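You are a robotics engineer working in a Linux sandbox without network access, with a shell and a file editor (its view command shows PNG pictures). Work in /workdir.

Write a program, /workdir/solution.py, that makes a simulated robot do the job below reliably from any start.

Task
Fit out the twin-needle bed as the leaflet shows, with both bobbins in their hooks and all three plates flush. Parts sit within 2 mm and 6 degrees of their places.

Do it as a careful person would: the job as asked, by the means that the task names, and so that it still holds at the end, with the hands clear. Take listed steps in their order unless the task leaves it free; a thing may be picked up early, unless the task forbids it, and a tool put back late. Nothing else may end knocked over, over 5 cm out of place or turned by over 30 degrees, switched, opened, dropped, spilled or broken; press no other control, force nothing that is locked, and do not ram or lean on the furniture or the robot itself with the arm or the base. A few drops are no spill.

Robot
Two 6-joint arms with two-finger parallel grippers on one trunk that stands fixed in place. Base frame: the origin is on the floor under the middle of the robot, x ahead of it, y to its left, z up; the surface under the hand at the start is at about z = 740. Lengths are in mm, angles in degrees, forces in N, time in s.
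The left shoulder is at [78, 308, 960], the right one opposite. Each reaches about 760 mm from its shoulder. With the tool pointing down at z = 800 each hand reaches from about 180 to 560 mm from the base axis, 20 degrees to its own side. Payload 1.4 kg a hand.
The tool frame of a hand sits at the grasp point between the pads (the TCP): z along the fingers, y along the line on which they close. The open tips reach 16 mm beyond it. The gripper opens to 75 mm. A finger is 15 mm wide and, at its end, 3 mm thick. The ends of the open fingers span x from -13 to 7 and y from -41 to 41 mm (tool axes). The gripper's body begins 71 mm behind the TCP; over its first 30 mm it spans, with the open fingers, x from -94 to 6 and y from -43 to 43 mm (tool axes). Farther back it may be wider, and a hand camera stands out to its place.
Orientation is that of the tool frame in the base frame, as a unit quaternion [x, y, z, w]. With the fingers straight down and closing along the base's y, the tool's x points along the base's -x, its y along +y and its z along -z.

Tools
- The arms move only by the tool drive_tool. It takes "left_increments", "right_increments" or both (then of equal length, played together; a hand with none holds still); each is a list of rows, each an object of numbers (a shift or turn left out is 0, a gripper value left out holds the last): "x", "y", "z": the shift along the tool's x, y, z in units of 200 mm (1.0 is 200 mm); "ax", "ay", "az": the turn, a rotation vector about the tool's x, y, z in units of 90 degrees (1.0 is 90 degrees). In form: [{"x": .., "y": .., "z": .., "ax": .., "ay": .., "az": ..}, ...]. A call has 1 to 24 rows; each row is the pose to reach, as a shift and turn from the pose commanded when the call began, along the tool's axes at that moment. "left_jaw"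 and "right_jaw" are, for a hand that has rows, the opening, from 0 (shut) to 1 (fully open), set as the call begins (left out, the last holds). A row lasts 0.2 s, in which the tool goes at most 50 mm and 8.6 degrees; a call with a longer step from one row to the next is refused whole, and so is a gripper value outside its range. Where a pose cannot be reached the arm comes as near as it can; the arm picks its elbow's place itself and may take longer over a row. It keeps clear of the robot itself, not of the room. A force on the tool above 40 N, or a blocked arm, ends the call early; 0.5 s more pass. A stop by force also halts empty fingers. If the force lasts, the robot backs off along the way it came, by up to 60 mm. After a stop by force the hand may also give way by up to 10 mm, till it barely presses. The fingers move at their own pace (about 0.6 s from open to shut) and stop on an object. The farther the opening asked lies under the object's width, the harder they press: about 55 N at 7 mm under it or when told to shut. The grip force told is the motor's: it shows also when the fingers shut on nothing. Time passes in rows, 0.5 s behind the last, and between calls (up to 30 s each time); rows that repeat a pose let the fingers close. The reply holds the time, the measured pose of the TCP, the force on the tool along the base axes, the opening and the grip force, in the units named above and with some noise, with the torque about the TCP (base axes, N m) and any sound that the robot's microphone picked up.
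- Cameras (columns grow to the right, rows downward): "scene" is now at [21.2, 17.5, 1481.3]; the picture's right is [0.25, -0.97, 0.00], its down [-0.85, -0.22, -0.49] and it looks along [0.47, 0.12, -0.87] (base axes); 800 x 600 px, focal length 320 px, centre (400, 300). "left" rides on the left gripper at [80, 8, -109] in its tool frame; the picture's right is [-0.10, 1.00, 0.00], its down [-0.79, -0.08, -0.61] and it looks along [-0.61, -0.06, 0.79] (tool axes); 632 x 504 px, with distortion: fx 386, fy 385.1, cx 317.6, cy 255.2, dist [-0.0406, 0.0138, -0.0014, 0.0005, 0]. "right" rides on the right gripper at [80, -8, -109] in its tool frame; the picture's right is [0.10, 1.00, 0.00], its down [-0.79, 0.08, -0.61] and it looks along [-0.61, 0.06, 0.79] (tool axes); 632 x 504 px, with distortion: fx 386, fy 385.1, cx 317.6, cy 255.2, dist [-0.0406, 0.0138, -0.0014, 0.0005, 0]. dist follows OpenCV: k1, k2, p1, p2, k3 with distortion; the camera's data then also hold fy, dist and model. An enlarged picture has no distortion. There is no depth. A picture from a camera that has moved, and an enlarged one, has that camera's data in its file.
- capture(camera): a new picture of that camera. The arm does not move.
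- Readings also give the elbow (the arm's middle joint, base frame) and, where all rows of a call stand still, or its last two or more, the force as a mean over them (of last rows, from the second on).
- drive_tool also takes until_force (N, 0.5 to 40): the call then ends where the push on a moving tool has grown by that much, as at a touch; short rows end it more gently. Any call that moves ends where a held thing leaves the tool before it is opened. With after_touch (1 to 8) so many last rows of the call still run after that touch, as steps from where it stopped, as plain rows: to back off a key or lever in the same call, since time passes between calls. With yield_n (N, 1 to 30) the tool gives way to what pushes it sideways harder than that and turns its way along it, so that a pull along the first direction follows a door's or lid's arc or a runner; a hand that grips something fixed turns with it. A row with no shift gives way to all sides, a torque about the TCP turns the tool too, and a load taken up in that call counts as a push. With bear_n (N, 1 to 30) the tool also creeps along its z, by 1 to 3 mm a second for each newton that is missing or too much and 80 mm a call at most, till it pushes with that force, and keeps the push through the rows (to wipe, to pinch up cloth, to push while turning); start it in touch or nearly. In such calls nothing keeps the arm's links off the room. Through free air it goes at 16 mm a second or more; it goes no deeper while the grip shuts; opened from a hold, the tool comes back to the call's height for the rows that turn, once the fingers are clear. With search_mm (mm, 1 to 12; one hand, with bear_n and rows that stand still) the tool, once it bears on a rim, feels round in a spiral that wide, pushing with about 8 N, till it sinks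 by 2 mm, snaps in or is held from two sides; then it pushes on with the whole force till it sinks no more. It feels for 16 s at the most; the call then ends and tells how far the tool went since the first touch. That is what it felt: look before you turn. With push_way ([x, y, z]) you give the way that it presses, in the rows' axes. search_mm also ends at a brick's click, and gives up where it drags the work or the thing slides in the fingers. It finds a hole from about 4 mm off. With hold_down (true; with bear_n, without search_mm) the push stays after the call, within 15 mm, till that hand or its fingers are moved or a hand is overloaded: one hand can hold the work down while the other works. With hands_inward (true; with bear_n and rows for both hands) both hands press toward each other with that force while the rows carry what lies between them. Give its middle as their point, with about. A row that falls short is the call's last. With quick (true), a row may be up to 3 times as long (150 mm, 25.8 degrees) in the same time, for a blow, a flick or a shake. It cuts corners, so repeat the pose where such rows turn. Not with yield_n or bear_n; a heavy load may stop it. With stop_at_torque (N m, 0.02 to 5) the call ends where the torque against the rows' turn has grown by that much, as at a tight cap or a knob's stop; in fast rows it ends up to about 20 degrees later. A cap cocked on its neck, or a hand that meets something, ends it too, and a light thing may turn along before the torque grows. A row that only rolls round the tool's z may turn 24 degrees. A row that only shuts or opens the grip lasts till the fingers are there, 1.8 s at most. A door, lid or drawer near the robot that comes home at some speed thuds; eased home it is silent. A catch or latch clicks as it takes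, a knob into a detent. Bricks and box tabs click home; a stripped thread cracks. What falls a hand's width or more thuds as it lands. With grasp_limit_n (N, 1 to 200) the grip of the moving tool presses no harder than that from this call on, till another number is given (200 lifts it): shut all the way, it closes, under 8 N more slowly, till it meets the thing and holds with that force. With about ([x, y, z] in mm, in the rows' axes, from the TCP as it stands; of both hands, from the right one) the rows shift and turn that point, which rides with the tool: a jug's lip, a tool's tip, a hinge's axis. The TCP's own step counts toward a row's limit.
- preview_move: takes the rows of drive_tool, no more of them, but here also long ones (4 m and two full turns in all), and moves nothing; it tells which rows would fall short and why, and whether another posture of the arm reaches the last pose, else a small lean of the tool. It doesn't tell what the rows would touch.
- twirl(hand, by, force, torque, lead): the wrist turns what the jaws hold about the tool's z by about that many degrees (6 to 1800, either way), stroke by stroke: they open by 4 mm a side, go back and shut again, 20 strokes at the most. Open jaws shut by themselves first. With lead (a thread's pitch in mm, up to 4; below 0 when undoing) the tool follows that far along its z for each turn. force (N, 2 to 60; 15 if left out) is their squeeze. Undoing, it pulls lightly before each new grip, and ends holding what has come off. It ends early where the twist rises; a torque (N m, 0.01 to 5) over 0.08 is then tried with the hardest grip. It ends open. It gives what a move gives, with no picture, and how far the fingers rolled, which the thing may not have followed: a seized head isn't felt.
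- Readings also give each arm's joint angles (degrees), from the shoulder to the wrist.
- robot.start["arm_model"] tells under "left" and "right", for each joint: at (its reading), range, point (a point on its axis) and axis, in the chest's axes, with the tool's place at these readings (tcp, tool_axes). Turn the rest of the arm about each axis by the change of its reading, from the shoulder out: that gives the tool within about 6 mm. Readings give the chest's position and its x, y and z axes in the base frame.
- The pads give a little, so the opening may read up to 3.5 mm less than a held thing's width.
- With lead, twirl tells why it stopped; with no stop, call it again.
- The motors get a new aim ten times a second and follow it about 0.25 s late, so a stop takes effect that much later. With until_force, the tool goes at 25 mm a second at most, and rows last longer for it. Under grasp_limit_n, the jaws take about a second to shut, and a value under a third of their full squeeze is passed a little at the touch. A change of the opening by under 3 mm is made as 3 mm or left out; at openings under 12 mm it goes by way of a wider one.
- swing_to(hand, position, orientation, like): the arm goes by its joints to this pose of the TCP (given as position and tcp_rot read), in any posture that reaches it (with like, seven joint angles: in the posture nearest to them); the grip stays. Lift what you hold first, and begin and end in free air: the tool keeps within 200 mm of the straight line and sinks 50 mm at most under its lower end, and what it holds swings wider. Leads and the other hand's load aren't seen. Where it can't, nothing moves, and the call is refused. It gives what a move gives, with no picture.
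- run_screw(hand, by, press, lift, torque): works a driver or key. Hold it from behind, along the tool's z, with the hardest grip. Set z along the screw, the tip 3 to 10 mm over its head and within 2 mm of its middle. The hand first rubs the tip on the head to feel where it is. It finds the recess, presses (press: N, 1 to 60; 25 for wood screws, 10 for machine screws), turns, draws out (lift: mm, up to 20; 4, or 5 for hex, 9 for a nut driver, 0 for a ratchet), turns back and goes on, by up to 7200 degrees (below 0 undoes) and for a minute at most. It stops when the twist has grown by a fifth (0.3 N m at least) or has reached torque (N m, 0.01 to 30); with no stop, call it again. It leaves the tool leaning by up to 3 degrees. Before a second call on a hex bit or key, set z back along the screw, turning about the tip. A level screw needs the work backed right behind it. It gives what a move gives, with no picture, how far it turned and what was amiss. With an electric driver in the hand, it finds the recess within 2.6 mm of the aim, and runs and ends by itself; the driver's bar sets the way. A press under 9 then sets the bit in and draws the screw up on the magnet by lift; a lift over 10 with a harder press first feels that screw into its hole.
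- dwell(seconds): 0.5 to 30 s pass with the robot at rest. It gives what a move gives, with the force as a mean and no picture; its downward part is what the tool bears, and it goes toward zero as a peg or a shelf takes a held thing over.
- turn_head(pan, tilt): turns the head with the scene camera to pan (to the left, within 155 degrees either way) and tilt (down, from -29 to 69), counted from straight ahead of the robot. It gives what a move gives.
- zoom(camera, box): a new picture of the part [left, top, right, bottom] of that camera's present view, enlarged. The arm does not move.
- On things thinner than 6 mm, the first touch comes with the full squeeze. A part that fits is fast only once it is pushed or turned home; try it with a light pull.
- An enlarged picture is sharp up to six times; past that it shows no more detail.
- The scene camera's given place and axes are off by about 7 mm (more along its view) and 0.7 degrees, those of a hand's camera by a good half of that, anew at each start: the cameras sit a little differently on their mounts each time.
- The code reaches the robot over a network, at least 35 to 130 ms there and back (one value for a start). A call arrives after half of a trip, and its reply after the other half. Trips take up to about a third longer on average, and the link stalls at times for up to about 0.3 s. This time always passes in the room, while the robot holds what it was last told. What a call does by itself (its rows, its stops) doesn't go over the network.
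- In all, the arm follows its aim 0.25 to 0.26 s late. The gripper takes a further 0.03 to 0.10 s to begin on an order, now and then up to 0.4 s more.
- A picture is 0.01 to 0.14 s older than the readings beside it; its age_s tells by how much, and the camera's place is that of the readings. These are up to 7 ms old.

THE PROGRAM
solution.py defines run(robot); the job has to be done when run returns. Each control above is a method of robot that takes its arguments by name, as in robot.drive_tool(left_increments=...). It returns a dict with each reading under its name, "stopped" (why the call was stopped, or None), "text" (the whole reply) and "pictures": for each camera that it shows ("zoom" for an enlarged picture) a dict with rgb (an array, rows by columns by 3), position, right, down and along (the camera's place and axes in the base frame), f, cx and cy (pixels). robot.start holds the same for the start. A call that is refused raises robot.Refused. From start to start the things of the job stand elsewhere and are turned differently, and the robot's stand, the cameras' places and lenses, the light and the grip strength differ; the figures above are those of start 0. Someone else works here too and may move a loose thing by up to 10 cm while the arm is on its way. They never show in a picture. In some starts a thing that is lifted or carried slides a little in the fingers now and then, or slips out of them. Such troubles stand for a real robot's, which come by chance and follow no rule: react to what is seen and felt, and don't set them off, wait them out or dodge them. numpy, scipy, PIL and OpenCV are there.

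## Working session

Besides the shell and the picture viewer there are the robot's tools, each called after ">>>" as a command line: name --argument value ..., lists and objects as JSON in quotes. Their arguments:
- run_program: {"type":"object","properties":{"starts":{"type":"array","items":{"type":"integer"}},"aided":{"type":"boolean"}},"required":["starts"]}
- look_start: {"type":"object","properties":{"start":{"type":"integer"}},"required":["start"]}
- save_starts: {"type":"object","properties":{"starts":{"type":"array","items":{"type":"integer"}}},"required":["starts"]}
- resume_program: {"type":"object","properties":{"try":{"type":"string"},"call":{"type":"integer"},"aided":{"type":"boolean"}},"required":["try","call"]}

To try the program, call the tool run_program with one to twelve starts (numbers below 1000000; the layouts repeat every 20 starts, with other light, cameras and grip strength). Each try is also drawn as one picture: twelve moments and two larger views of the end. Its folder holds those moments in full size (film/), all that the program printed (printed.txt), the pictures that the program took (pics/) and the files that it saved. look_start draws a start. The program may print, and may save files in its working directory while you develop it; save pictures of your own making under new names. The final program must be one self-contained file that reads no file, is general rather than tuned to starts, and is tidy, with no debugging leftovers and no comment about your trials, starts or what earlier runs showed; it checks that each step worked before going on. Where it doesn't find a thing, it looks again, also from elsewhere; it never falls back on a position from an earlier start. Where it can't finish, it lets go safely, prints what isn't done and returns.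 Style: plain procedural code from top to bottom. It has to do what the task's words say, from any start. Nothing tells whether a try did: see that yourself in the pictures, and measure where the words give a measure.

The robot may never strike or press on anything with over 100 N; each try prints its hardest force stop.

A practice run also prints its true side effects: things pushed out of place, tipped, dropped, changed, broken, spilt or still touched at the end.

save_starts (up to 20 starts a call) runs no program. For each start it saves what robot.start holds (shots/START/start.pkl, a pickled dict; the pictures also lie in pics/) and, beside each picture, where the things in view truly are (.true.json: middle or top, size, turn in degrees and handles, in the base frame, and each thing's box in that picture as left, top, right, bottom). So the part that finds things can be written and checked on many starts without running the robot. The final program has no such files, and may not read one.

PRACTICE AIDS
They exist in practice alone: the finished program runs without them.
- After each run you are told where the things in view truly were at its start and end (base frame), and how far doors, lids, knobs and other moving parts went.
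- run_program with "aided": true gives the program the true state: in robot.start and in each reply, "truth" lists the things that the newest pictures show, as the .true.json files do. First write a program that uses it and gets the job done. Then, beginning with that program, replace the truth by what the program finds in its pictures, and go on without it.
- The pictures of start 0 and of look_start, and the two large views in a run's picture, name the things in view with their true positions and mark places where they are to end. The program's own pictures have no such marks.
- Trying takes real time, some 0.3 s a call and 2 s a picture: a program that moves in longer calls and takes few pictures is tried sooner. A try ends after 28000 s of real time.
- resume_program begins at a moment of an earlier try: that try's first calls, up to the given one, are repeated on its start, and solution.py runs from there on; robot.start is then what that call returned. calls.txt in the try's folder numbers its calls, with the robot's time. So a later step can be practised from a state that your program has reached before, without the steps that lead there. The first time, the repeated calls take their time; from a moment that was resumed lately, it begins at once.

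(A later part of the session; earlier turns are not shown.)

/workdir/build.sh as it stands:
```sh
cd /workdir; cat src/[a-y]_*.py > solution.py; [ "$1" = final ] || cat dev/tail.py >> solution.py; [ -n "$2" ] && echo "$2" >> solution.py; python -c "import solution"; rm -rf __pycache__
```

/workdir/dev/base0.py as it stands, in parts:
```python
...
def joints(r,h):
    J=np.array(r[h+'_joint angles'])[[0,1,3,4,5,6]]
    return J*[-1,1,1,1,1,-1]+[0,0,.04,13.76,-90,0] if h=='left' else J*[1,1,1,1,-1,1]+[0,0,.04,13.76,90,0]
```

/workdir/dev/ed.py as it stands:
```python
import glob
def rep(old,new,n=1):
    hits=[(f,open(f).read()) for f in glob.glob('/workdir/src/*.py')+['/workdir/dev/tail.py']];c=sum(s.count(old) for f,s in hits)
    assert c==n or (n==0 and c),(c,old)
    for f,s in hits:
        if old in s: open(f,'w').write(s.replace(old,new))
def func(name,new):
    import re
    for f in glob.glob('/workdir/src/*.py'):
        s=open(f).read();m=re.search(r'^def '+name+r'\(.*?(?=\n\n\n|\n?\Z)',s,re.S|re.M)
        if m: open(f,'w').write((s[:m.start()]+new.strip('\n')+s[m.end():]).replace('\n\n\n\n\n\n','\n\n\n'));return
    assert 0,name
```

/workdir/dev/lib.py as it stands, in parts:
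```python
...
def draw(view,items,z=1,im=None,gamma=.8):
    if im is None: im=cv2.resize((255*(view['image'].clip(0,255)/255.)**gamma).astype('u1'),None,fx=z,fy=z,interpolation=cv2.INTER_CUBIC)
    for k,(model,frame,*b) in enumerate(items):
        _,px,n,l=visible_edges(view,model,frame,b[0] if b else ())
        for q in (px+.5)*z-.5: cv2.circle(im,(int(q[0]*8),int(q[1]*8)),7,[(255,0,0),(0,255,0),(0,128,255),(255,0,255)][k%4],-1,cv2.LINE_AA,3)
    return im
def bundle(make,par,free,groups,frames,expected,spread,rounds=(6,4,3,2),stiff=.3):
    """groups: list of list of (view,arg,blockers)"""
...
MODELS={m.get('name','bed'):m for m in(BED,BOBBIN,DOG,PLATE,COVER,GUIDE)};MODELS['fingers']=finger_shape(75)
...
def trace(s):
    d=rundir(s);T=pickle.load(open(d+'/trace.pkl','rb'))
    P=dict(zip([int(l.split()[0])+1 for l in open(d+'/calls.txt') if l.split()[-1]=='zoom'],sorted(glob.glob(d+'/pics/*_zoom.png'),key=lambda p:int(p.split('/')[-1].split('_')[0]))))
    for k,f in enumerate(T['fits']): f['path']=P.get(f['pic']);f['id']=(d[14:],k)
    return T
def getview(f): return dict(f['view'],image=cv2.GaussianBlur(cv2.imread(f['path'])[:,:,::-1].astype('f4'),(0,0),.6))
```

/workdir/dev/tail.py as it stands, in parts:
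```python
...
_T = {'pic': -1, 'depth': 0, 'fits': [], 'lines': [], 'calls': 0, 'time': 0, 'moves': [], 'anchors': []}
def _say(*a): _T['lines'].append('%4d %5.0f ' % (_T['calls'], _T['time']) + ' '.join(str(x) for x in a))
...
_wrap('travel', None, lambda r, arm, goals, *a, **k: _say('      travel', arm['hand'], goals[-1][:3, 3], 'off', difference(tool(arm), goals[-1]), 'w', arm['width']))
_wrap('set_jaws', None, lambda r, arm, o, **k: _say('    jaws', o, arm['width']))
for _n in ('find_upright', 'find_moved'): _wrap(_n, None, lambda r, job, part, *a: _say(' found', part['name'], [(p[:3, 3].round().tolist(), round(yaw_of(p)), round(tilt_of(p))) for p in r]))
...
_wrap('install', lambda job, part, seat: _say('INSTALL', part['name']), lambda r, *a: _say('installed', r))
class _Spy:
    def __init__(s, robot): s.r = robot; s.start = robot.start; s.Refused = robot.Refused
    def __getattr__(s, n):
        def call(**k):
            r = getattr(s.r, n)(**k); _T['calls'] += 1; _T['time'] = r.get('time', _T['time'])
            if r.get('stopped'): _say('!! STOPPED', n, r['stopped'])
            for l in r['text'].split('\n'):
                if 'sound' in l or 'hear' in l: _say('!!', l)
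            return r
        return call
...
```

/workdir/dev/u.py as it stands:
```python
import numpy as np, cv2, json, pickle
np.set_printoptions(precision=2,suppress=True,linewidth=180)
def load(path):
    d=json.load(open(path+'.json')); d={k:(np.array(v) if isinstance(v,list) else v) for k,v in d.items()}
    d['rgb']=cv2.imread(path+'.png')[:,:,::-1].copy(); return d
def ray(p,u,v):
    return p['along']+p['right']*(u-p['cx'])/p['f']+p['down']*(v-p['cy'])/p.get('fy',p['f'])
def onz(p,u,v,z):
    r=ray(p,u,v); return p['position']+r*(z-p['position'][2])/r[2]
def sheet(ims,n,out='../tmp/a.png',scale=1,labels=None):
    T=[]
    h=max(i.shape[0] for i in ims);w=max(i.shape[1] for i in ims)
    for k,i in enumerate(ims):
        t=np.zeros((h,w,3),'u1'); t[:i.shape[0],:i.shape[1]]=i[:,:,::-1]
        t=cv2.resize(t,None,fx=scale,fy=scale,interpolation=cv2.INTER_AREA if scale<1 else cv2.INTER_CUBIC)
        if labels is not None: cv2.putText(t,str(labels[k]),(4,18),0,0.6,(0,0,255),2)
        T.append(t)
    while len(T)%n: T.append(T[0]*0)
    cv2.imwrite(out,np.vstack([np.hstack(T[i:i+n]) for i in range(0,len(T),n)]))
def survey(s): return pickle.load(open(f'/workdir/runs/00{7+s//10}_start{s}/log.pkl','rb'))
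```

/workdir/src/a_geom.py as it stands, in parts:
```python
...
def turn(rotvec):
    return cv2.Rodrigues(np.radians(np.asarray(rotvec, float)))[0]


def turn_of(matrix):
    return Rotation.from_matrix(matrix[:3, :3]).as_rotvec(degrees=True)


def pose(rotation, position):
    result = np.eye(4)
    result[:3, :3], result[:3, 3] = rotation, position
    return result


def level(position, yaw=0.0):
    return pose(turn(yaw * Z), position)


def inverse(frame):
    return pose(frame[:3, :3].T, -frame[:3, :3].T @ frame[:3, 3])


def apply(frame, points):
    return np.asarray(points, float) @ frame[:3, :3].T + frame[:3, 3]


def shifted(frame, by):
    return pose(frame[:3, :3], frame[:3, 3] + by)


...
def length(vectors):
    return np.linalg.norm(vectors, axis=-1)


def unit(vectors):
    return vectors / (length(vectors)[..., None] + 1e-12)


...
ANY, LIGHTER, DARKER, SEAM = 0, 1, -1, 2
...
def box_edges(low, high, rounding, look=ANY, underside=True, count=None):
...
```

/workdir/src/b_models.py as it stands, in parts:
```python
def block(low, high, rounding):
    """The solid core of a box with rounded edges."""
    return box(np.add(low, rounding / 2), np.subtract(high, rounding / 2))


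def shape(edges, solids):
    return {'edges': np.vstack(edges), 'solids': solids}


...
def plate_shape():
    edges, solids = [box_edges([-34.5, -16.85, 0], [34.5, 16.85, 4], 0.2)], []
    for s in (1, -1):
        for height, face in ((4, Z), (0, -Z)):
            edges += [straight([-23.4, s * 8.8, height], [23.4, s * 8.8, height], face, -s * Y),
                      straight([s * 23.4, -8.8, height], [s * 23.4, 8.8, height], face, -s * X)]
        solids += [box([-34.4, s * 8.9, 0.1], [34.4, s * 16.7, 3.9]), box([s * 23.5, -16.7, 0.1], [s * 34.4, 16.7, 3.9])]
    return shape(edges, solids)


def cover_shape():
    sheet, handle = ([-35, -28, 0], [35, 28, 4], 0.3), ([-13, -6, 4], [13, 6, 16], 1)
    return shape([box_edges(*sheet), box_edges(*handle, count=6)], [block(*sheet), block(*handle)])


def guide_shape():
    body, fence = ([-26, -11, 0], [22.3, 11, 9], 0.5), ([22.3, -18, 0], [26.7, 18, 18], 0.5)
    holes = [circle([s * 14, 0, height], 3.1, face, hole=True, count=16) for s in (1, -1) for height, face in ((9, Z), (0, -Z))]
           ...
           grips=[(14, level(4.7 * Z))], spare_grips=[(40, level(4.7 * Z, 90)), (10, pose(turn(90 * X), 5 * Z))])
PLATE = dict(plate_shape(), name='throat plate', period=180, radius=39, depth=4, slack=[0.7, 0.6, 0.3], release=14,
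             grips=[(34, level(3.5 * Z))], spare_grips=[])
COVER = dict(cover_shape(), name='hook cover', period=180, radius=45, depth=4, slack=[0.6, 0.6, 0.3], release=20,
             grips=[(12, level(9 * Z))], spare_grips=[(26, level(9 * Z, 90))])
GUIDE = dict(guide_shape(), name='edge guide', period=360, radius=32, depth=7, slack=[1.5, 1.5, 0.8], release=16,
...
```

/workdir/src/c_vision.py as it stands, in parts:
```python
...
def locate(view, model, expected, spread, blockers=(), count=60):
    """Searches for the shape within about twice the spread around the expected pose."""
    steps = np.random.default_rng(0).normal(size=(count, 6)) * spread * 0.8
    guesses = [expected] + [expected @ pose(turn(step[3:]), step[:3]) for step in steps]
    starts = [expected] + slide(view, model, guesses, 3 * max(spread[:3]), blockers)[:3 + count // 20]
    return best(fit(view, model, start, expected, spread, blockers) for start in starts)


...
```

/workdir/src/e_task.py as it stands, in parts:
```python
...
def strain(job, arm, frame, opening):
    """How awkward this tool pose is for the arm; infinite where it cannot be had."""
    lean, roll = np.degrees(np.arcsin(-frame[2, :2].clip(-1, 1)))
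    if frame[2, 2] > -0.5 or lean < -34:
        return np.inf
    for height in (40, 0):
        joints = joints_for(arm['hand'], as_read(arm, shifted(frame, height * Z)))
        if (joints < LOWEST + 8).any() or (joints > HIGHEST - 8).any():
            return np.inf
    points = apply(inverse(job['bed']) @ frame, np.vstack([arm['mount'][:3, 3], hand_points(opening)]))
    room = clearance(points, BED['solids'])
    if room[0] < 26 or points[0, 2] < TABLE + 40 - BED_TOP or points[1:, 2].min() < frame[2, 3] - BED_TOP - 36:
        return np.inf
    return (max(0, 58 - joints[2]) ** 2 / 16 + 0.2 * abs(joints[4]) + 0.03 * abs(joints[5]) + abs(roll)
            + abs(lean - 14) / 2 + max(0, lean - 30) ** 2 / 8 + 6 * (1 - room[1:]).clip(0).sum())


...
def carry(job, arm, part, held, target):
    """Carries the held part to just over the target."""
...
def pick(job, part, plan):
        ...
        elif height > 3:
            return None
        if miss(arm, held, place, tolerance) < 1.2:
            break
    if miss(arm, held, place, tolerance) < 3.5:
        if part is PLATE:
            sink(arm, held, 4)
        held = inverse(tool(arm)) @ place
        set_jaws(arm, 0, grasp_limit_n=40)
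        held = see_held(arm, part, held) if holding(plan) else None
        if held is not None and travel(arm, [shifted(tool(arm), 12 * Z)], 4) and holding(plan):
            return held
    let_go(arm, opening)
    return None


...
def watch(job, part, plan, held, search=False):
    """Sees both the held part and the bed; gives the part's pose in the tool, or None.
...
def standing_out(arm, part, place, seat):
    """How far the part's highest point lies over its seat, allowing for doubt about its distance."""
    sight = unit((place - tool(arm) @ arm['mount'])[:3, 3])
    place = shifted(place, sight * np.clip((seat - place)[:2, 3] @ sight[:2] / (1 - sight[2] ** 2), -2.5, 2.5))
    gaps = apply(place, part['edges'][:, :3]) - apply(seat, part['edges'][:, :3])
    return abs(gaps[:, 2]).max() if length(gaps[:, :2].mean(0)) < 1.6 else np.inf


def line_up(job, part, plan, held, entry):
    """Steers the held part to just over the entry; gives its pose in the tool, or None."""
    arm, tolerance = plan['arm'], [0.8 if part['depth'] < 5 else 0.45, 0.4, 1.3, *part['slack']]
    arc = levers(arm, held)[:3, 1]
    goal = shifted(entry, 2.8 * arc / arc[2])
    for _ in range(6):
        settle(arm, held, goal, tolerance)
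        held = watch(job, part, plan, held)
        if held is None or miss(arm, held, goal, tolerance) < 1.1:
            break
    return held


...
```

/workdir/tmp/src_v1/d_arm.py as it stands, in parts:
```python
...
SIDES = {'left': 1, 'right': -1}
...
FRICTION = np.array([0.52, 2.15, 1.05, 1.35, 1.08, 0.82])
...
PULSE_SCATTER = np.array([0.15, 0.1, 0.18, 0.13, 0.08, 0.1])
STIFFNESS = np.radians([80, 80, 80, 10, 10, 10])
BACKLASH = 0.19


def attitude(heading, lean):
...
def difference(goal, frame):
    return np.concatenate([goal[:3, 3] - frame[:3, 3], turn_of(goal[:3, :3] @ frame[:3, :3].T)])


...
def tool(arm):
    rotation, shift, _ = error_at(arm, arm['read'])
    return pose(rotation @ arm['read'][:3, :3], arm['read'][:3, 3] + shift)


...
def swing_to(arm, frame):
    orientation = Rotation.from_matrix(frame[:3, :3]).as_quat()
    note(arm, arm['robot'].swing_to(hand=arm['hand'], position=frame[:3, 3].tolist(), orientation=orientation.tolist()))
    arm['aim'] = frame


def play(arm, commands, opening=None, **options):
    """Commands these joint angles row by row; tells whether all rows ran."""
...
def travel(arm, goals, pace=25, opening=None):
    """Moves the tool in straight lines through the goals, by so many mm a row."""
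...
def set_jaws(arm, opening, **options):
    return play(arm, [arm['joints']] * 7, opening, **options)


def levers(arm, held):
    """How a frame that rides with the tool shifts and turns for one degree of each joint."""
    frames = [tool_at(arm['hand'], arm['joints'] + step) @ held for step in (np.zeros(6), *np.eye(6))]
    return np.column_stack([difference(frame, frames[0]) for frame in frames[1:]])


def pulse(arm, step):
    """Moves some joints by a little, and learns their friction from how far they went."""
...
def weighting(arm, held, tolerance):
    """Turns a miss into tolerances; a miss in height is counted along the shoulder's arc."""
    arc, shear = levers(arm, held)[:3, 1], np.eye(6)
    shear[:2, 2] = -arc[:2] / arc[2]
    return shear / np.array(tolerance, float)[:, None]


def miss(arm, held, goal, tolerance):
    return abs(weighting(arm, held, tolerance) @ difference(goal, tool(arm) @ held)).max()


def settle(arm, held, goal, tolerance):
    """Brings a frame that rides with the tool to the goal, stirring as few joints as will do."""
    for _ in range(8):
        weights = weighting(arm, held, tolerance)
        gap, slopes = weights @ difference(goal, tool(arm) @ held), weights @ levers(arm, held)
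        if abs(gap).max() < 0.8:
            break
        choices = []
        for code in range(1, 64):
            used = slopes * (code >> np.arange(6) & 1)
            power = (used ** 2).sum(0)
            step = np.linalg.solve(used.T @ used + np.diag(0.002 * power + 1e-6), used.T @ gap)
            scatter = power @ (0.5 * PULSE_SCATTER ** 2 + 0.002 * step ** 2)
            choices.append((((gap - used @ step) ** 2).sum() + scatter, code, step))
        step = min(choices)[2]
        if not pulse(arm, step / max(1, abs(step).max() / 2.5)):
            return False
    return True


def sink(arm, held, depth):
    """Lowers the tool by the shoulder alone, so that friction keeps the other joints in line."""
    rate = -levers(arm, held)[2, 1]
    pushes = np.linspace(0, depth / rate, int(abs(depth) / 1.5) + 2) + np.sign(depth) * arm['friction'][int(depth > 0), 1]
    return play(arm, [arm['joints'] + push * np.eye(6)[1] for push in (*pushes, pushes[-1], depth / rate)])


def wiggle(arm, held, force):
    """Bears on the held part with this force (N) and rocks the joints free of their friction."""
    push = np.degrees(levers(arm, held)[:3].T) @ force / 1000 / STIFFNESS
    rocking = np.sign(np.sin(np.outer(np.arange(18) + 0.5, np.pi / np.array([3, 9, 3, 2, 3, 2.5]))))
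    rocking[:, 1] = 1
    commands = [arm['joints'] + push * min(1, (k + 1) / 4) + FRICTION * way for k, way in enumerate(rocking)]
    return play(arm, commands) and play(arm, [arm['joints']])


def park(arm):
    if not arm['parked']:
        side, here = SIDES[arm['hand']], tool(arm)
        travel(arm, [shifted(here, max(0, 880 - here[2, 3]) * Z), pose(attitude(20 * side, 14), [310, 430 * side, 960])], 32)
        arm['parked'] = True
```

View /workdir/tmp/a.png

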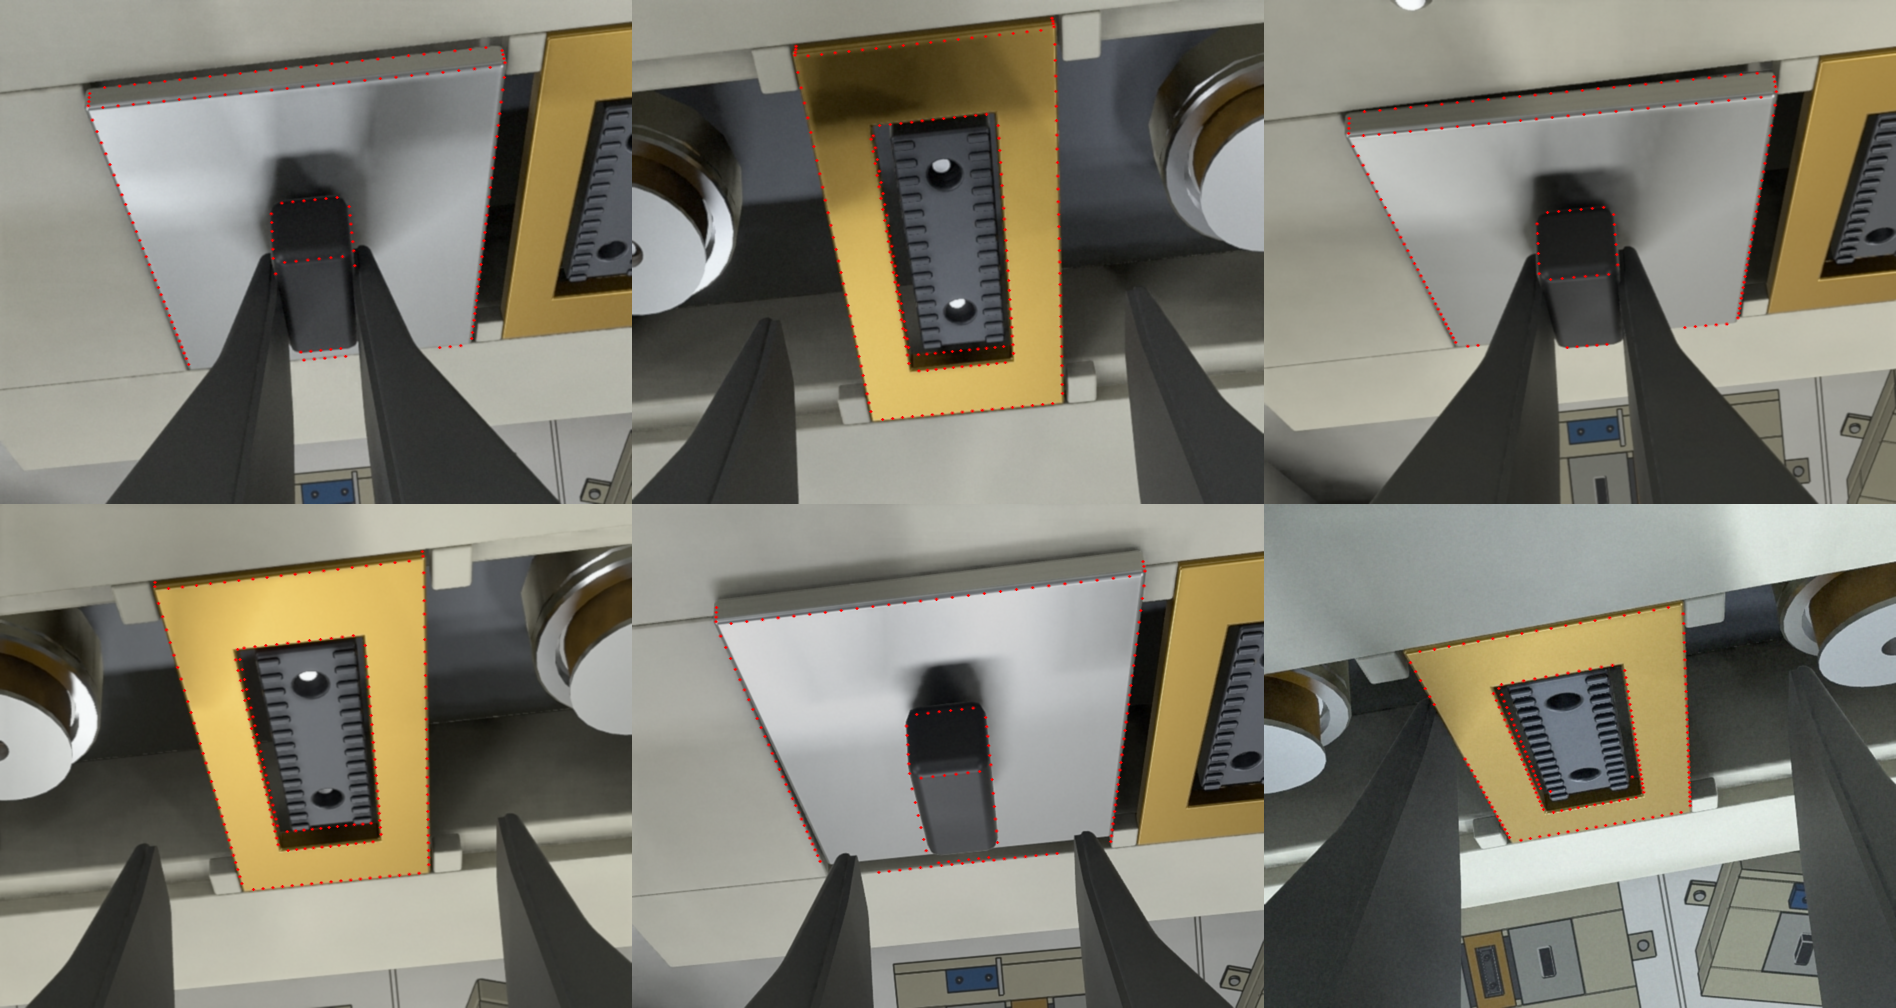

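```bash
cd /workdir/dev && cat > t23.py <<'E'
from mk import *
np.set_printoptions(precision=2,suppress=True,linewidth=200)
R={s:trace('014_start%d'%s)['fits'] for s in (20,24,32,38)}
for name,mk,p in [('throat plate',plate,dict(L=34.4,W=16.8,H=4.,l=23.4,w=8.8,r=.3,q=.1)),
   ('hook cover',cover,dict(L=34.5,W=27.6,H=4.,l=13.,w=5.9,r=.6,q=1.5,b=4.,T=16.))]:
  F=[f for s in R for f in R[s] if f['model']==name and f['by']=='inspect' and f['id']!=('014_start24',187)]
  E=[shifted(f['expected'],[.3,0,0]) for f in F]
  fr=bundle(mk,p,[k for k in p if k not in 'Hrq'],[[(getview(f),0,f['blockers'])] for f in F],E,E,np.array([.15,.3,.01,.01,.01,.3]),rounds=(5,4,3,2,2,2),stiff=3)
  for f,g in zip(F,fr): print('  ',f['id'],difference(g,f['expected']))
  sheet([draw(getview(f),[(mk(p),g,f['blockers'])]) for f,g in zip(F,fr)][:6],3)
E
python t23.py
```

```text
support 0.684 med 0.31 {'L': 34.63, 'W': 16.78, 'l': 23.33, 'w': 8.71}
   ('014_start20', 172) [ 0.66 -0.31  0.   -0.    0.    0.07]
   ('014_start24', 156) [ 0.69 -0.26  0.    0.    0.   -0.01]
   ('014_start32', 212) [-0.26 -0.22 -0.01  0.   -0.01 -0.01]
   ('014_start38', 115) [ 0.62 -0.22  0.    0.    0.   -0.06]
support 0.591 med 0.46 {'L': 34.56, 'W': 27.81, 'l': 13.01, 'w': 6.2, 'b': 3.3, 'T': 16.31}
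   ('014_start24', 416) [ 0.51  0.07 -0.   -0.   -0.    0.14]
   ('014_start24', 445) [ 0.66 -0.16  0.   -0.    0.    0.12]
   ('014_start24', 585) [ 0.64 -0.23  0.   -0.    0.    0.03]
   ('014_start32', 250) [ 0.57 -0.34  0.   -0.   -0.    0.24]
   ('014_start32', 640) [ 0.57 -0.27  0.   -0.    0.    0.09]
   ('014_start32', 671) [ 0.58 -0.28  0.   -0.    0.    0.12]
   ('014_start38', 158) [ 0.75  0.07  0.   -0.   -0.   -0.07]
   ('014_start38', 233) [ 0.5  -0.25  0.   -0.   -0.    0.36]
```

View /workdir/tmp/a.png

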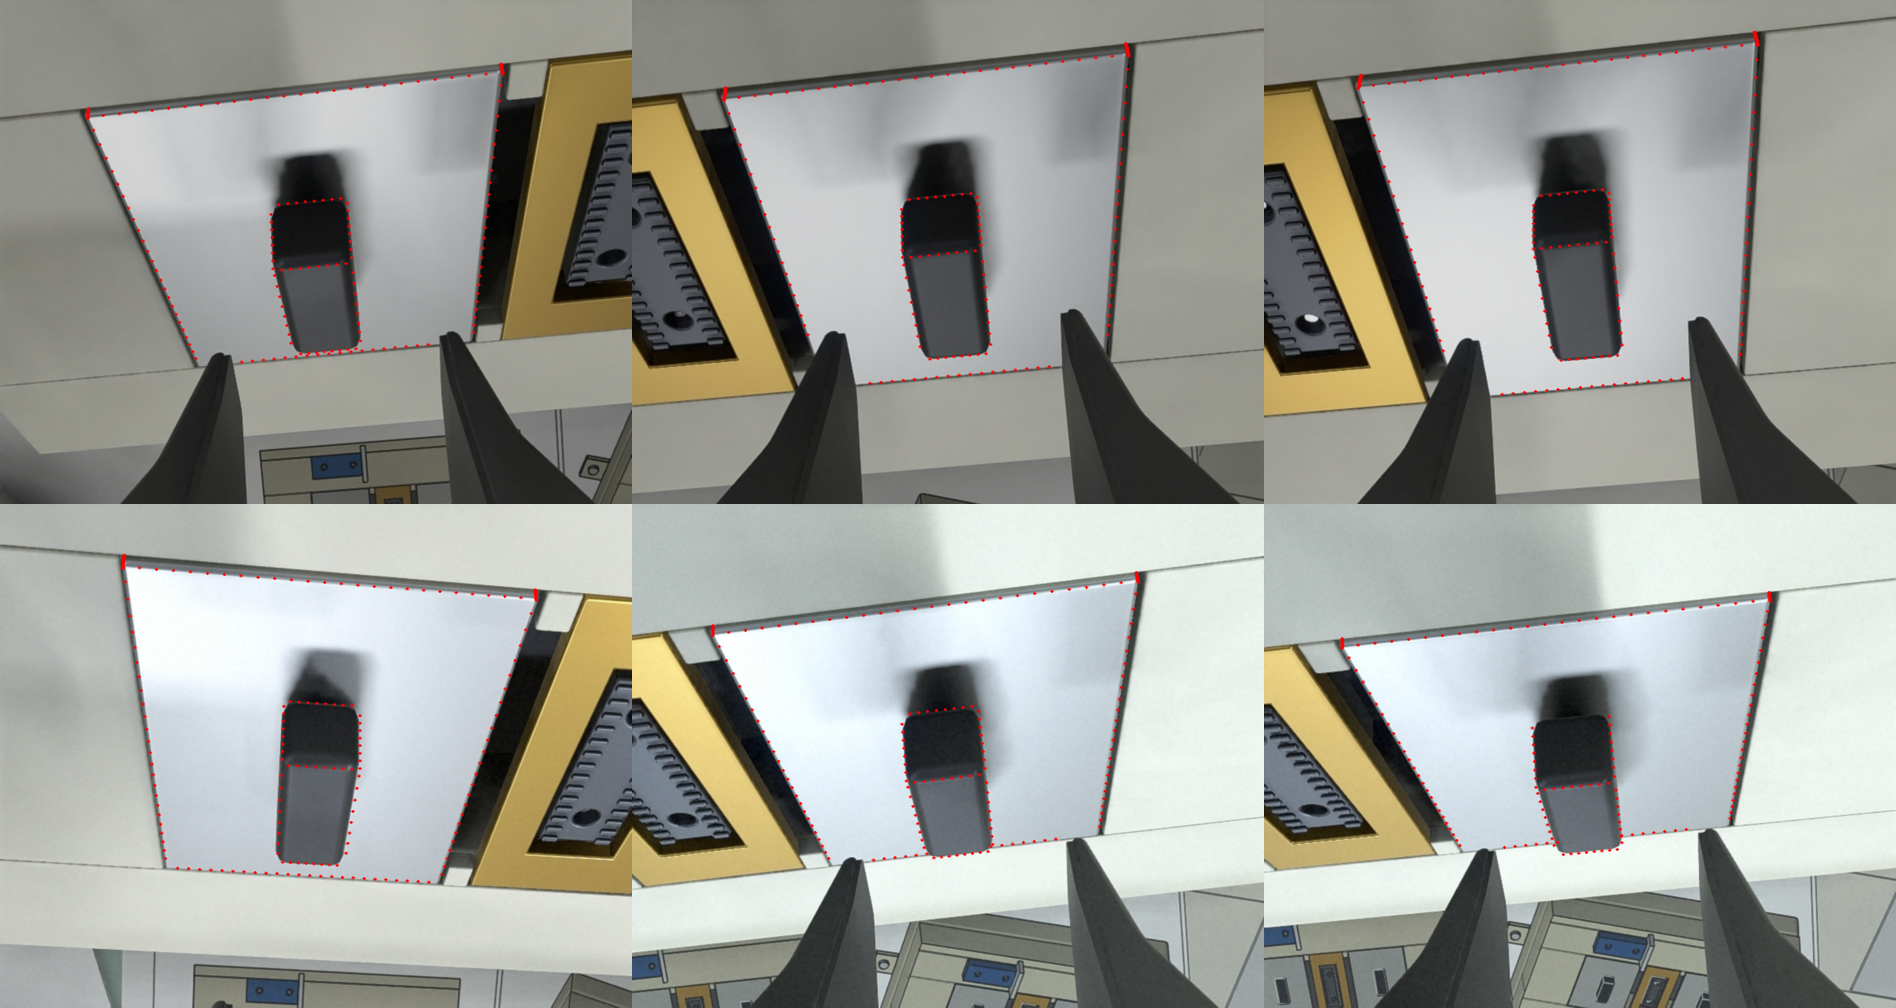

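```bash
cd /workdir/dev && cat > t24.py <<'E'
from mk import *
np.set_printoptions(precision=2,suppress=True,linewidth=200)
R={s:trace('014_start%d'%s)['fits'] for s in (20,24,32,38)}
def cov(pol):
    sheet, handle = ([-34.6, -27.75, 0], [34.6, 27.75, 4], 0.6), ([-13, -6.1, 3.5], [13, 6.1, 16.2], 1.5)
    e=box_edges(*sheet)
    if pol: e[e[:,5]==1,10]=LIGHTER
    return shape([e, box_edges(*handle, count=8)], [block(*sheet), block(*handle)])
def out(f,m,place,seat):
    sight = unit((place - f['view']['pose'])[:3, 3])
    place = shifted(place, sight * np.clip((seat - place)[:2, 3] @ sight[:2] / (1 - sight[2] ** 2), -1.5, 1.5))
    gaps = apply(place, m['edges'][:, :3]) - apply(seat, m['edges'][:, :3]);return gaps[:,2].max()
for s in R:
  for f in R[s]:
    if f['model']=='hook cover' and f['by']=='inspect':
        v=getview(f);o=[]
        for m in (cov(0),cov(1)):
            sup,g=locate(v,m,f['expected'],f['spread'],f['blockers']);o+=['%.2f'%sup,difference(g,f['expected']),'out %.1f |'%out(f,m,g,f['expected'])]
        print(f['id'],*o)
for s in R:
    F=[f for f in R[s] if f['model']=='hook cover' and f['by']=='see_held'][:14]
    for m in (COVER,cov(0),cov(1)):
        o=[]
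        for f in F:
            sup,g=locate(getview(f),m,f['expected'],f['spread'],f['blockers']);c=inverse(f['view']['pose'])@g;o.append((sup,length(c[:3,3]),*turn_of(inverse(f['seen'])@g)[:2]))
        o=np.array(o);print(s,'sup %.2f'%o[:,0].mean(),o[:,1].round(1),o[:,2:].mean(0),o[:,2:].std(0))
E
python t24.py
```

```text
('014_start24', 187) 0.52 [-1.35  0.77  1.86 -0.42  0.36 -0.24] out 1.4 | 0.70 [-3.66  0.85  2.17 -0.48  3.34 -0.4 ] out 3.5 |
('014_start24', 416) 0.76 [ 0.53  0.04  0.02 -0.36  0.02  0.01] out 0.6 | 0.76 [ 0.52  0.04  0.03 -0.37  0.03  0.01] out 0.6 |
('014_start24', 445) 0.73 [ 0.53 -0.19  0.13 -0.24  0.15 -0.  ] out 0.9 | 0.73 [ 0.53 -0.19  0.14 -0.23  0.15  0.  ] out 0.9 |
('014_start24', 585) 0.67 [ 1.15 -0.52 -0.61 -0.48 -0.25 -0.09] out 0.9 | 0.69 [ 1.17 -0.52 -0.64 -0.48 -0.26 -0.08] out 0.9 |
('014_start32', 250) 0.73 [-0.53 -0.78  1.35 -0.08 -0.11  0.1 ] out 0.9 | 0.64 [ 0.89 -0.31 -0.18  0.21 -0.06  0.09] out 0.7 |
('014_start32', 640) 0.75 [ 0.62 -0.26  0.27 -0.3  -0.37  0.02] out 1.1 | 0.80 [ 0.33 -0.26  0.19 -0.3   0.14  0.01] out 0.6 |
('014_start32', 671) 0.76 [ 0.31 -0.25  0.16 -0.39  0.18  0.01] out 0.6 | 0.77 [ 0.31 -0.25  0.17 -0.38  0.17  0.  ] out 0.6 |
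('014_start38', 158) 0.70 [ 1.36 -0.19 -0.62 -0.19 -0.29 -0.11] out 0.7 | 0.70 [ 1.36 -0.18 -0.61 -0.12 -0.3  -0.05] out 0.7 |
('014_start38', 233) 0.70 [-1.3   0.22  2.51  0.96 -0.33  0.46] out 1.9 | 0.66 [ 0.79 -0.38 -0.4  -0.03 -0.13  0.15] out 0.8 |
20 sup 0.69 [155.7 156.9 155.8 155.8 155.8 155.8 155.8 155.8 155.7 154.6 155.7 155.7 155.6 154.5] [0. 0.] [0. 0.]
20 sup 0.63 [153.8 155.2 153.9 153.9 153.8 153.8 153.9 153.8 153.8 153.9 153.8 153.9 153.8 153.8] [ 0.15 -0.04] [0.1  0.08]
20 sup 0.58 [153.9 155.3 153.9 153.9 153.9 153.9 153.9 153.9 153.9 153.9 153.8 153.8 153.8 153.8] [-0.02  0.25] [0.11 0.25]
24 sup 0.72 [149.5 149.5 148.6 149.5 149.4 149.5 149.2 149.  149.2 149.1 149.2 149.2 149.1 150. ] [0. 0.] [0. 0.]
24 sup 0.67 [147.7 147.6 147.6 147.7 147.7 147.5 147.5 147.2 147.4 147.2 147.4 147.5 147.4 148.1] [ 0.1  -0.02] [0.15 0.14]
24 sup 0.63 [147.7 149.  147.8 147.7 147.7 147.5 147.5 147.2 147.4 147.3 147.4 147.5 147.4 148.2] [-0.08  0.1 ] [0.09 0.16]
32 sup 0.69 [143.4 155.7 153.5 155.5 154.4 154.8 154.2 154.8 154.7 154.7 154.8 151.7 141.9 141.5] [0. 0.] [0. 0.]
32 sup 0.64 [141.6 153.8 152.7 153.7 152.5 153.  152.4 152.9 152.9 152.9 152.9 153.5 140.  139.7] [ 0.05 -0.06] [0.21 0.11]
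32 sup 0.62 [141.6 153.8 152.6 153.7 153.6 153.  152.4 152.9 152.9 152.8 152.1 153.  140.  139.6] [-0.08  0.04] [0.09 0.18]
38 sup 0.63 [154.1 154.2 154.2 154.2 154.1 154.2 154.3 154.3 154.2 154.1 154.1 154.3 154.4 154.3] [0. 0.] [0. 0.]
38 sup 0.61 [152.3 152.4 152.4 152.4 152.3 152.4 152.5 152.4 152.3 152.3 152.3 152.4 152.5 152.5] [ 0.03 -0.15] [0.12 0.08]
38 sup 0.53 [152.2 153.8 152.5 152.5 152.3 152.4 152.5 152.5 152.5 152.5 152.5 152.4 152.5 152.5] [-0.28  0.26] [0.21 0.15]
```

```bash
cd /workdir/dev && python - <<'E'
from lib import *
ims=[]
for s in (38,32):
    F=[f for f in trace(s)['fits'] if f['model']=='throat plate']
    for f in (F[0],[f for f in F if f['by']=='pick'][1],[f for f in F if f['by']=='see_held'][0]):
        ims.append(draw(getview(f),[(MODELS[f['model']],f['seen'],f['blockers'])]))
sheet(ims,3,scale=.8)
E
```

```text
(no output)
```

View /workdir/tmp/a.png

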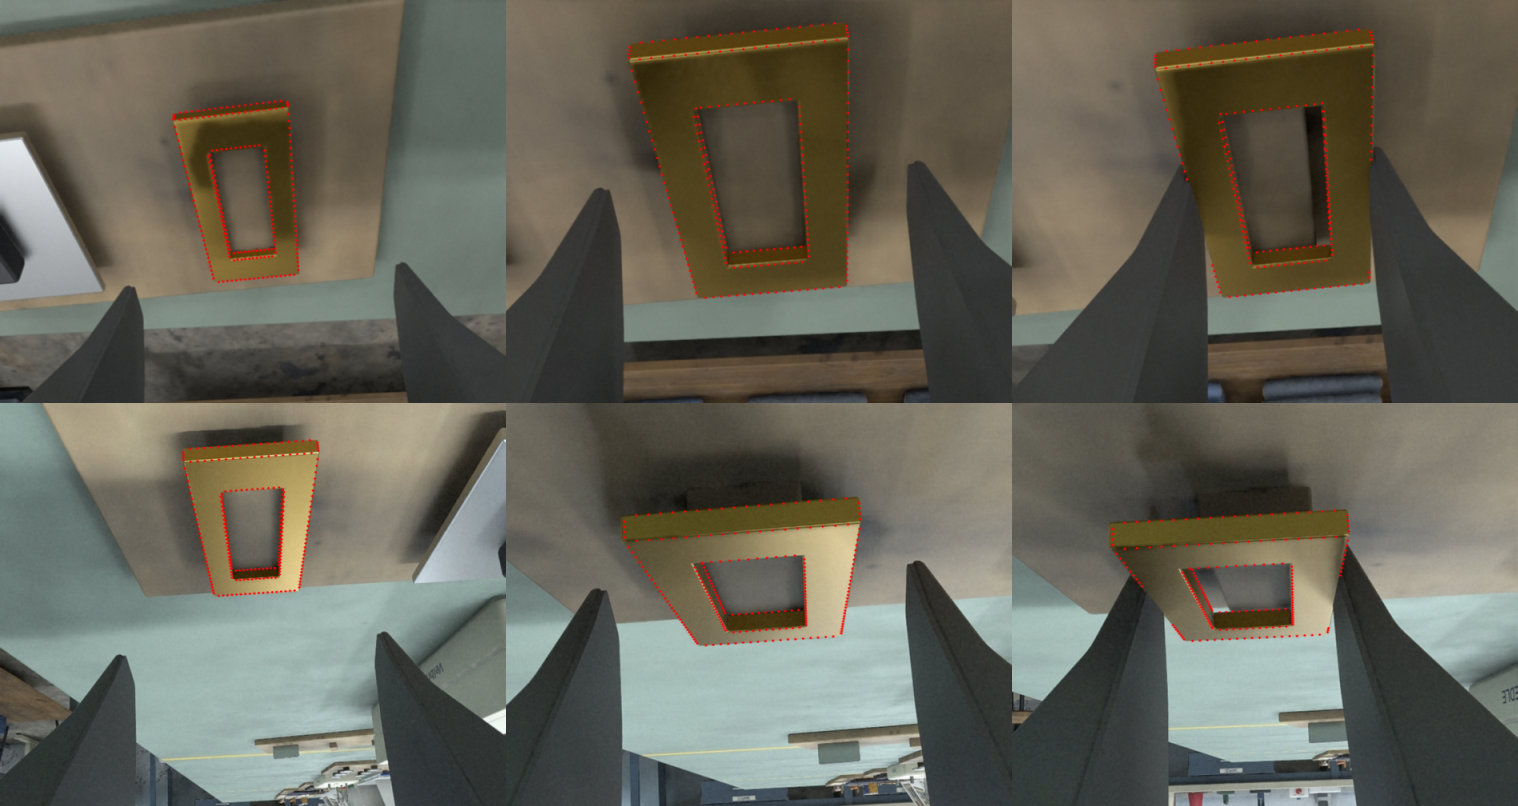

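```bash
cd /workdir && cp -r src tmp/src_v2 && cd dev && python - <<'E'
from ed import *
func('cover_shape','''
def cover_shape():
    sheet, handle = ([-34.6, -27.75, 0], [34.6, 27.75, 4], 0.6), ([-13, -6.1, 3.5], [13, 6.1, 16.2], 1.5)
    rim = box_edges(*sheet)
    rim[rim[:, 5] == 1, 10] = LIGHTER
    return shape([rim, box_edges(*handle, count=8)], [block(*sheet), block(*handle)])
''')
rep("[-34.5, -16.85, 0], [34.5, 16.85, 4], 0.2","[-34.6, -16.8, 0], [34.6, 16.8, 4], 0.3")
rep("""slack=[0.7, 0.6, 0.3], release=14,
             grips=[(34, level(3.5 * Z))]""","""slack=[1.1, 0.9, 0.35], release=14,
             grips=[(34, level([-12, 0, 3.5]))]""")
rep("""slack=[0.6, 0.6, 0.3], release=20,
             grips=[(12, level(9 * Z))]""","""slack=[0.9, 0.9, 0.35], release=20,
             grips=[(12, level([-4, 0, 9]))]""")
func('settle','''
def settle(arm, held, goal, tolerance):
    """Brings a frame that rides with the tool to the goal, its turn first, stirring as few joints as will do."""
    for _ in range(8):
        weights, gap = weighting(arm, held, tolerance), difference(goal, tool(arm) @ held)
        if abs(weights @ gap).max() < 0.8:
            break
        if abs(weights @ gap)[3:5].max() > 1.1:
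            weights[:3] /= 3.5
        gap, slopes, choices = weights @ gap, weights @ levers(arm, held), []
        for code in range(64):
            used = slopes * (code >> np.arange(6) & 1)
            power = (used ** 2).sum(0)
            step = np.linalg.solve(used.T @ used + np.diag(0.002 * power + 1e-6), used.T @ gap)
            scatter = power @ (0.5 * PULSE_SCATTER ** 2 + 0.002 * step ** 2)
            choices.append((((gap - used @ step) ** 2).sum() + scatter, code, step))
        step = min(choices)[2]
        if not step.any() or not pulse(arm, step / max(1, abs(step).max() / 2.5)):
            break
''')
rep("choices.append((((gap - used @ step) ** 2).sum() + scatter, code, step))","choices.append((((gap - used @ step) ** 2).sum() + scatter + 0.15 * bool(code), code, step))")
func('wiggle','''
def wiggle(arm, held, force):
    """Bears on the held part with this force (N) and rocks the joints free of their friction."""
    push = np.degrees(levers(arm, held)[:3].T) @ force / 1000 / STIFFNESS
    rocking = np.sign(np.sin(np.outer(np.arange(18) + 0.5, np.pi / np.array([3, 9, 3, 2, 3, 2.5]))))
    rocking[:, 1] = 1
    commands = [arm['joints'] + push * min(1, (k + 1) / 4) + FRICTION * way for k, way in enumerate(rocking)]
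    return play(arm, commands) and play(arm, [arm['joints']])
''')
rep("""[310, 430 * side, 960])], 32)
""","""[310, 430 * side, 960])], 32)
        swing_to(arm, arm['read'])
""")
rep("(max(0, 58 - joints[2]) ** 2 / 16 + 0.2 * abs(joints[4]) + 0.03 * abs(joints[5]) + abs(roll)\n            + abs(lean - 14) / 2",
    "(max(0, 58 - joints[2]) ** 2 / 16 + max(0, 40 - joints[2]) ** 2 / 2 + 0.2 * abs(joints[4]) + 0.03 * abs(joints[5])\n            + abs(roll) + abs(lean - 14) / 2")
rep("""    for _ in range(6):
        settle(arm, held, goal, tolerance)
        held = watch(job, part, plan, held)
        if held is None or miss(arm, held, goal, tolerance) < 1.1:""","""    for attempt in range(5):
        settle(arm, held, goal, tolerance)
        held = watch(job, part, plan, held)
        if held is None or miss(arm, held, goal, tolerance) < 1.1 + 0.15 * attempt:""")
rep("[0.8 if part['depth'] < 5 else 0.45,","[1.0 if part['depth'] < 5 else 0.45,")
func('insert','''
def slide_home(job, part, plan, held, corner):
    """Pushes a plate toward its lower edge, in a grip so light that it can tip flat; tells whether it did."""
    arm, seat, way = plan['arm'], plan['target'], corner
    set_jaws(arm, 0, grasp_limit_n=LIGHT_GRIP)
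    for force in (2.2, 2.8, 3.4):
        wiggle(arm, held, force * way - (1.2 + force / 2) * Z)
        held = watch(job, part, plan, held)
        if held is None:
            return False
        place = tool(arm) @ held
        if standing_out(arm, part, place, seat) < 0.55 * part['depth']:
            return True
        gap = (seat - place)[:3, 3]
        way = np.array([1 if place[0, 2] > 0 else -0.6, 0.5 * np.sign(gap[1]) if abs(gap[1]) > 0.4 else 0, 0])
    set_jaws(arm, 0, grasp_limit_n=FIRM_GRIP)
    return False


def ease_home(job, part, plan, held):
    """Works a part down over its pins; tells whether it went, and gives its pose in the tool.

    A part that has landed on its pins is known to be at their height, which tells its distance.
    """
    arm, seat = plan['arm'], plan['target']
    for force in (1.0, 1.6, 0):
        held = watch(job, part, plan, held)
        if held is None or standing_out(arm, part, tool(arm) @ held, seat) < 0.55 * part['depth']:
            return held is not None, held
        sight, over = (held - arm['mount'])[:3, 3], (tool(arm) @ held - seat)[2, 3] - part['depth']
        if over > -2.5:
            held = shifted(held, -sight * np.clip(over, -1.2, 1.2) / (tool(arm)[2, :3] @ sight))
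        gap = (seat - tool(arm) @ held)[:3, 3] * [1, 1, 0]
        if not force or length(gap) > 1:
            return False, held
        wiggle(arm, held, force * unit(gap) - (1.2 + force) * Z)


def insert(job, part, plan, held):
    """Brings the held part into its seat, a plate with one far corner first; tells whether it went in."""
    arm, seat = plan['arm'], plan['target']
    held = watch(job, part, plan, held, search=True) if carry(job, arm, part, held, seat) else None
    corner, entry = job['bed'][:3, :3] @ [1, -0.4 * SIDES[arm['hand']], 0], shifted(seat, part['depth'] * Z)
    if part is PLATE or part is COVER:
        entry = pose(turn(np.cross(Z, 1.9 * corner)) @ seat[:3, :3], entry[:3, 3] - corner * [1.7, 0.6, 0] + 0.6 * Z)
    if held is None or not travel(arm, [shifted(entry @ inverse(held), 6 * Z)], 4):
        return False
    for _ in range(4):
        held = line_up(job, part, plan, held, entry)
        if held is None:
            return False
        sink(arm, held, (tool(arm) @ held)[2, 3] - seat[2, 3] + 1)
        if part is PLATE or part is COVER:
            home = slide_home(job, part, plan, held, corner)
        else:
            home, held = ease_home(job, part, plan, held)
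        if home or held is None:
            return home
        sink(arm, held, -7)
        held = watch(job, part, plan, held)
        if held is None:
            return False
    return False
''')
rep("grasp_limit_n=40","grasp_limit_n=FIRM_GRIP")
rep("BACKLASH = 0.19\n","BACKLASH = 0.19\nFIRM_GRIP, LIGHT_GRIP = 40, 8\n")
rep("""            r = getattr(s.r, n)(**k); _T['calls'] += 1;""","""            if _T['calls'] > CAP: raise RuntimeError('CAP')
            r = getattr(s.r, n)(**k); _T['calls'] += 1; _T['grip'] = (r.get('left_gripper_force'), r.get('right_gripper_force'));""")
rep("class _Spy:","CAP = 650\nclass _Spy:")
rep("_say('    jaws', o, arm['width'])","_say('    jaws', o, arm['width'], _T['grip'])")
E
cd .. && sh build.sh && cat dev/t22.py && cd dev && time python t22.py 12 2 3 10 19 0 2>&1 | tail -50
```

```text
from lib import *
import u,types,sys
for s in map(int,sys.argv[1:]):
  d=pickle.load(open(f'../shots/{s}/start.pkl','rb'));L=u.survey(s);it=iter([L[1],L[2],L[3]]*2)
  robot=types.SimpleNamespace(start=d,capture=lambda **k:{'pictures':{'scene':L[0]}},zoom=lambda **k:{'pictures':{'zoom':next(it)}})
  job={'robot':robot,'arms':[new_arm(robot,h) for h in SIDES],'fitted':[]}
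  for a in job['arms']: a['parked']=True
  survey(job);job['spot']=free_spot(job);out=[];t=time.time();used=[]
  for part,seat in STEPS:
    P=[p for p in find_upright(job,part) if all(length(p[:3,3]-q)>10 for q in used)]
    if not P: out.append('NONE');continue
    p=plan_move(job,part,P,job['bed']@seat);used.append(p['source'][:3,3])
    out.append('%d%s%s%d/%.0f'%(len(P),p['arm']['hand'][0],'' if p['direct'] else '*',180-tilt_of(p['held']),p['cost']))
  print(s,job['spot'][:2],*out,'%.0fs'%(time.time()-t),flush=True)
12 [370.  20.] 2r*14/50 1r34/34 1r38/70 1l34/61 2l*14/48 1l*21/58 1r21/17 10s
2 [370.  20.] 2l38/57 1r*14/54 1r*14/50 1l30/36 2l38/66 1l30/29 1l30/27 8s
3 [370.  20.] 2r*14/36 1r*21/56 1r*14/46 1l30/30 2l34/56 1l26/27 1r30/33 9s
10 [370.  20.] 2r*14/37 1r34/47 1r*14/47 1l30/33 2l38/63 1l26/28 1r30/26 9s
19 [370.  20.] 2r38/53 1r30/26 1r34/56 1l30/36 2l*14/39 1l26/28 1r21/11 7s
0 [370.  20.] 2l30/24 1r34/43 1l21/20 1l18/13 2l26/23 1l14/10 1l14/6 7s
real	1m5.476s
user	1m3.625s
sys	0m2.295s
```

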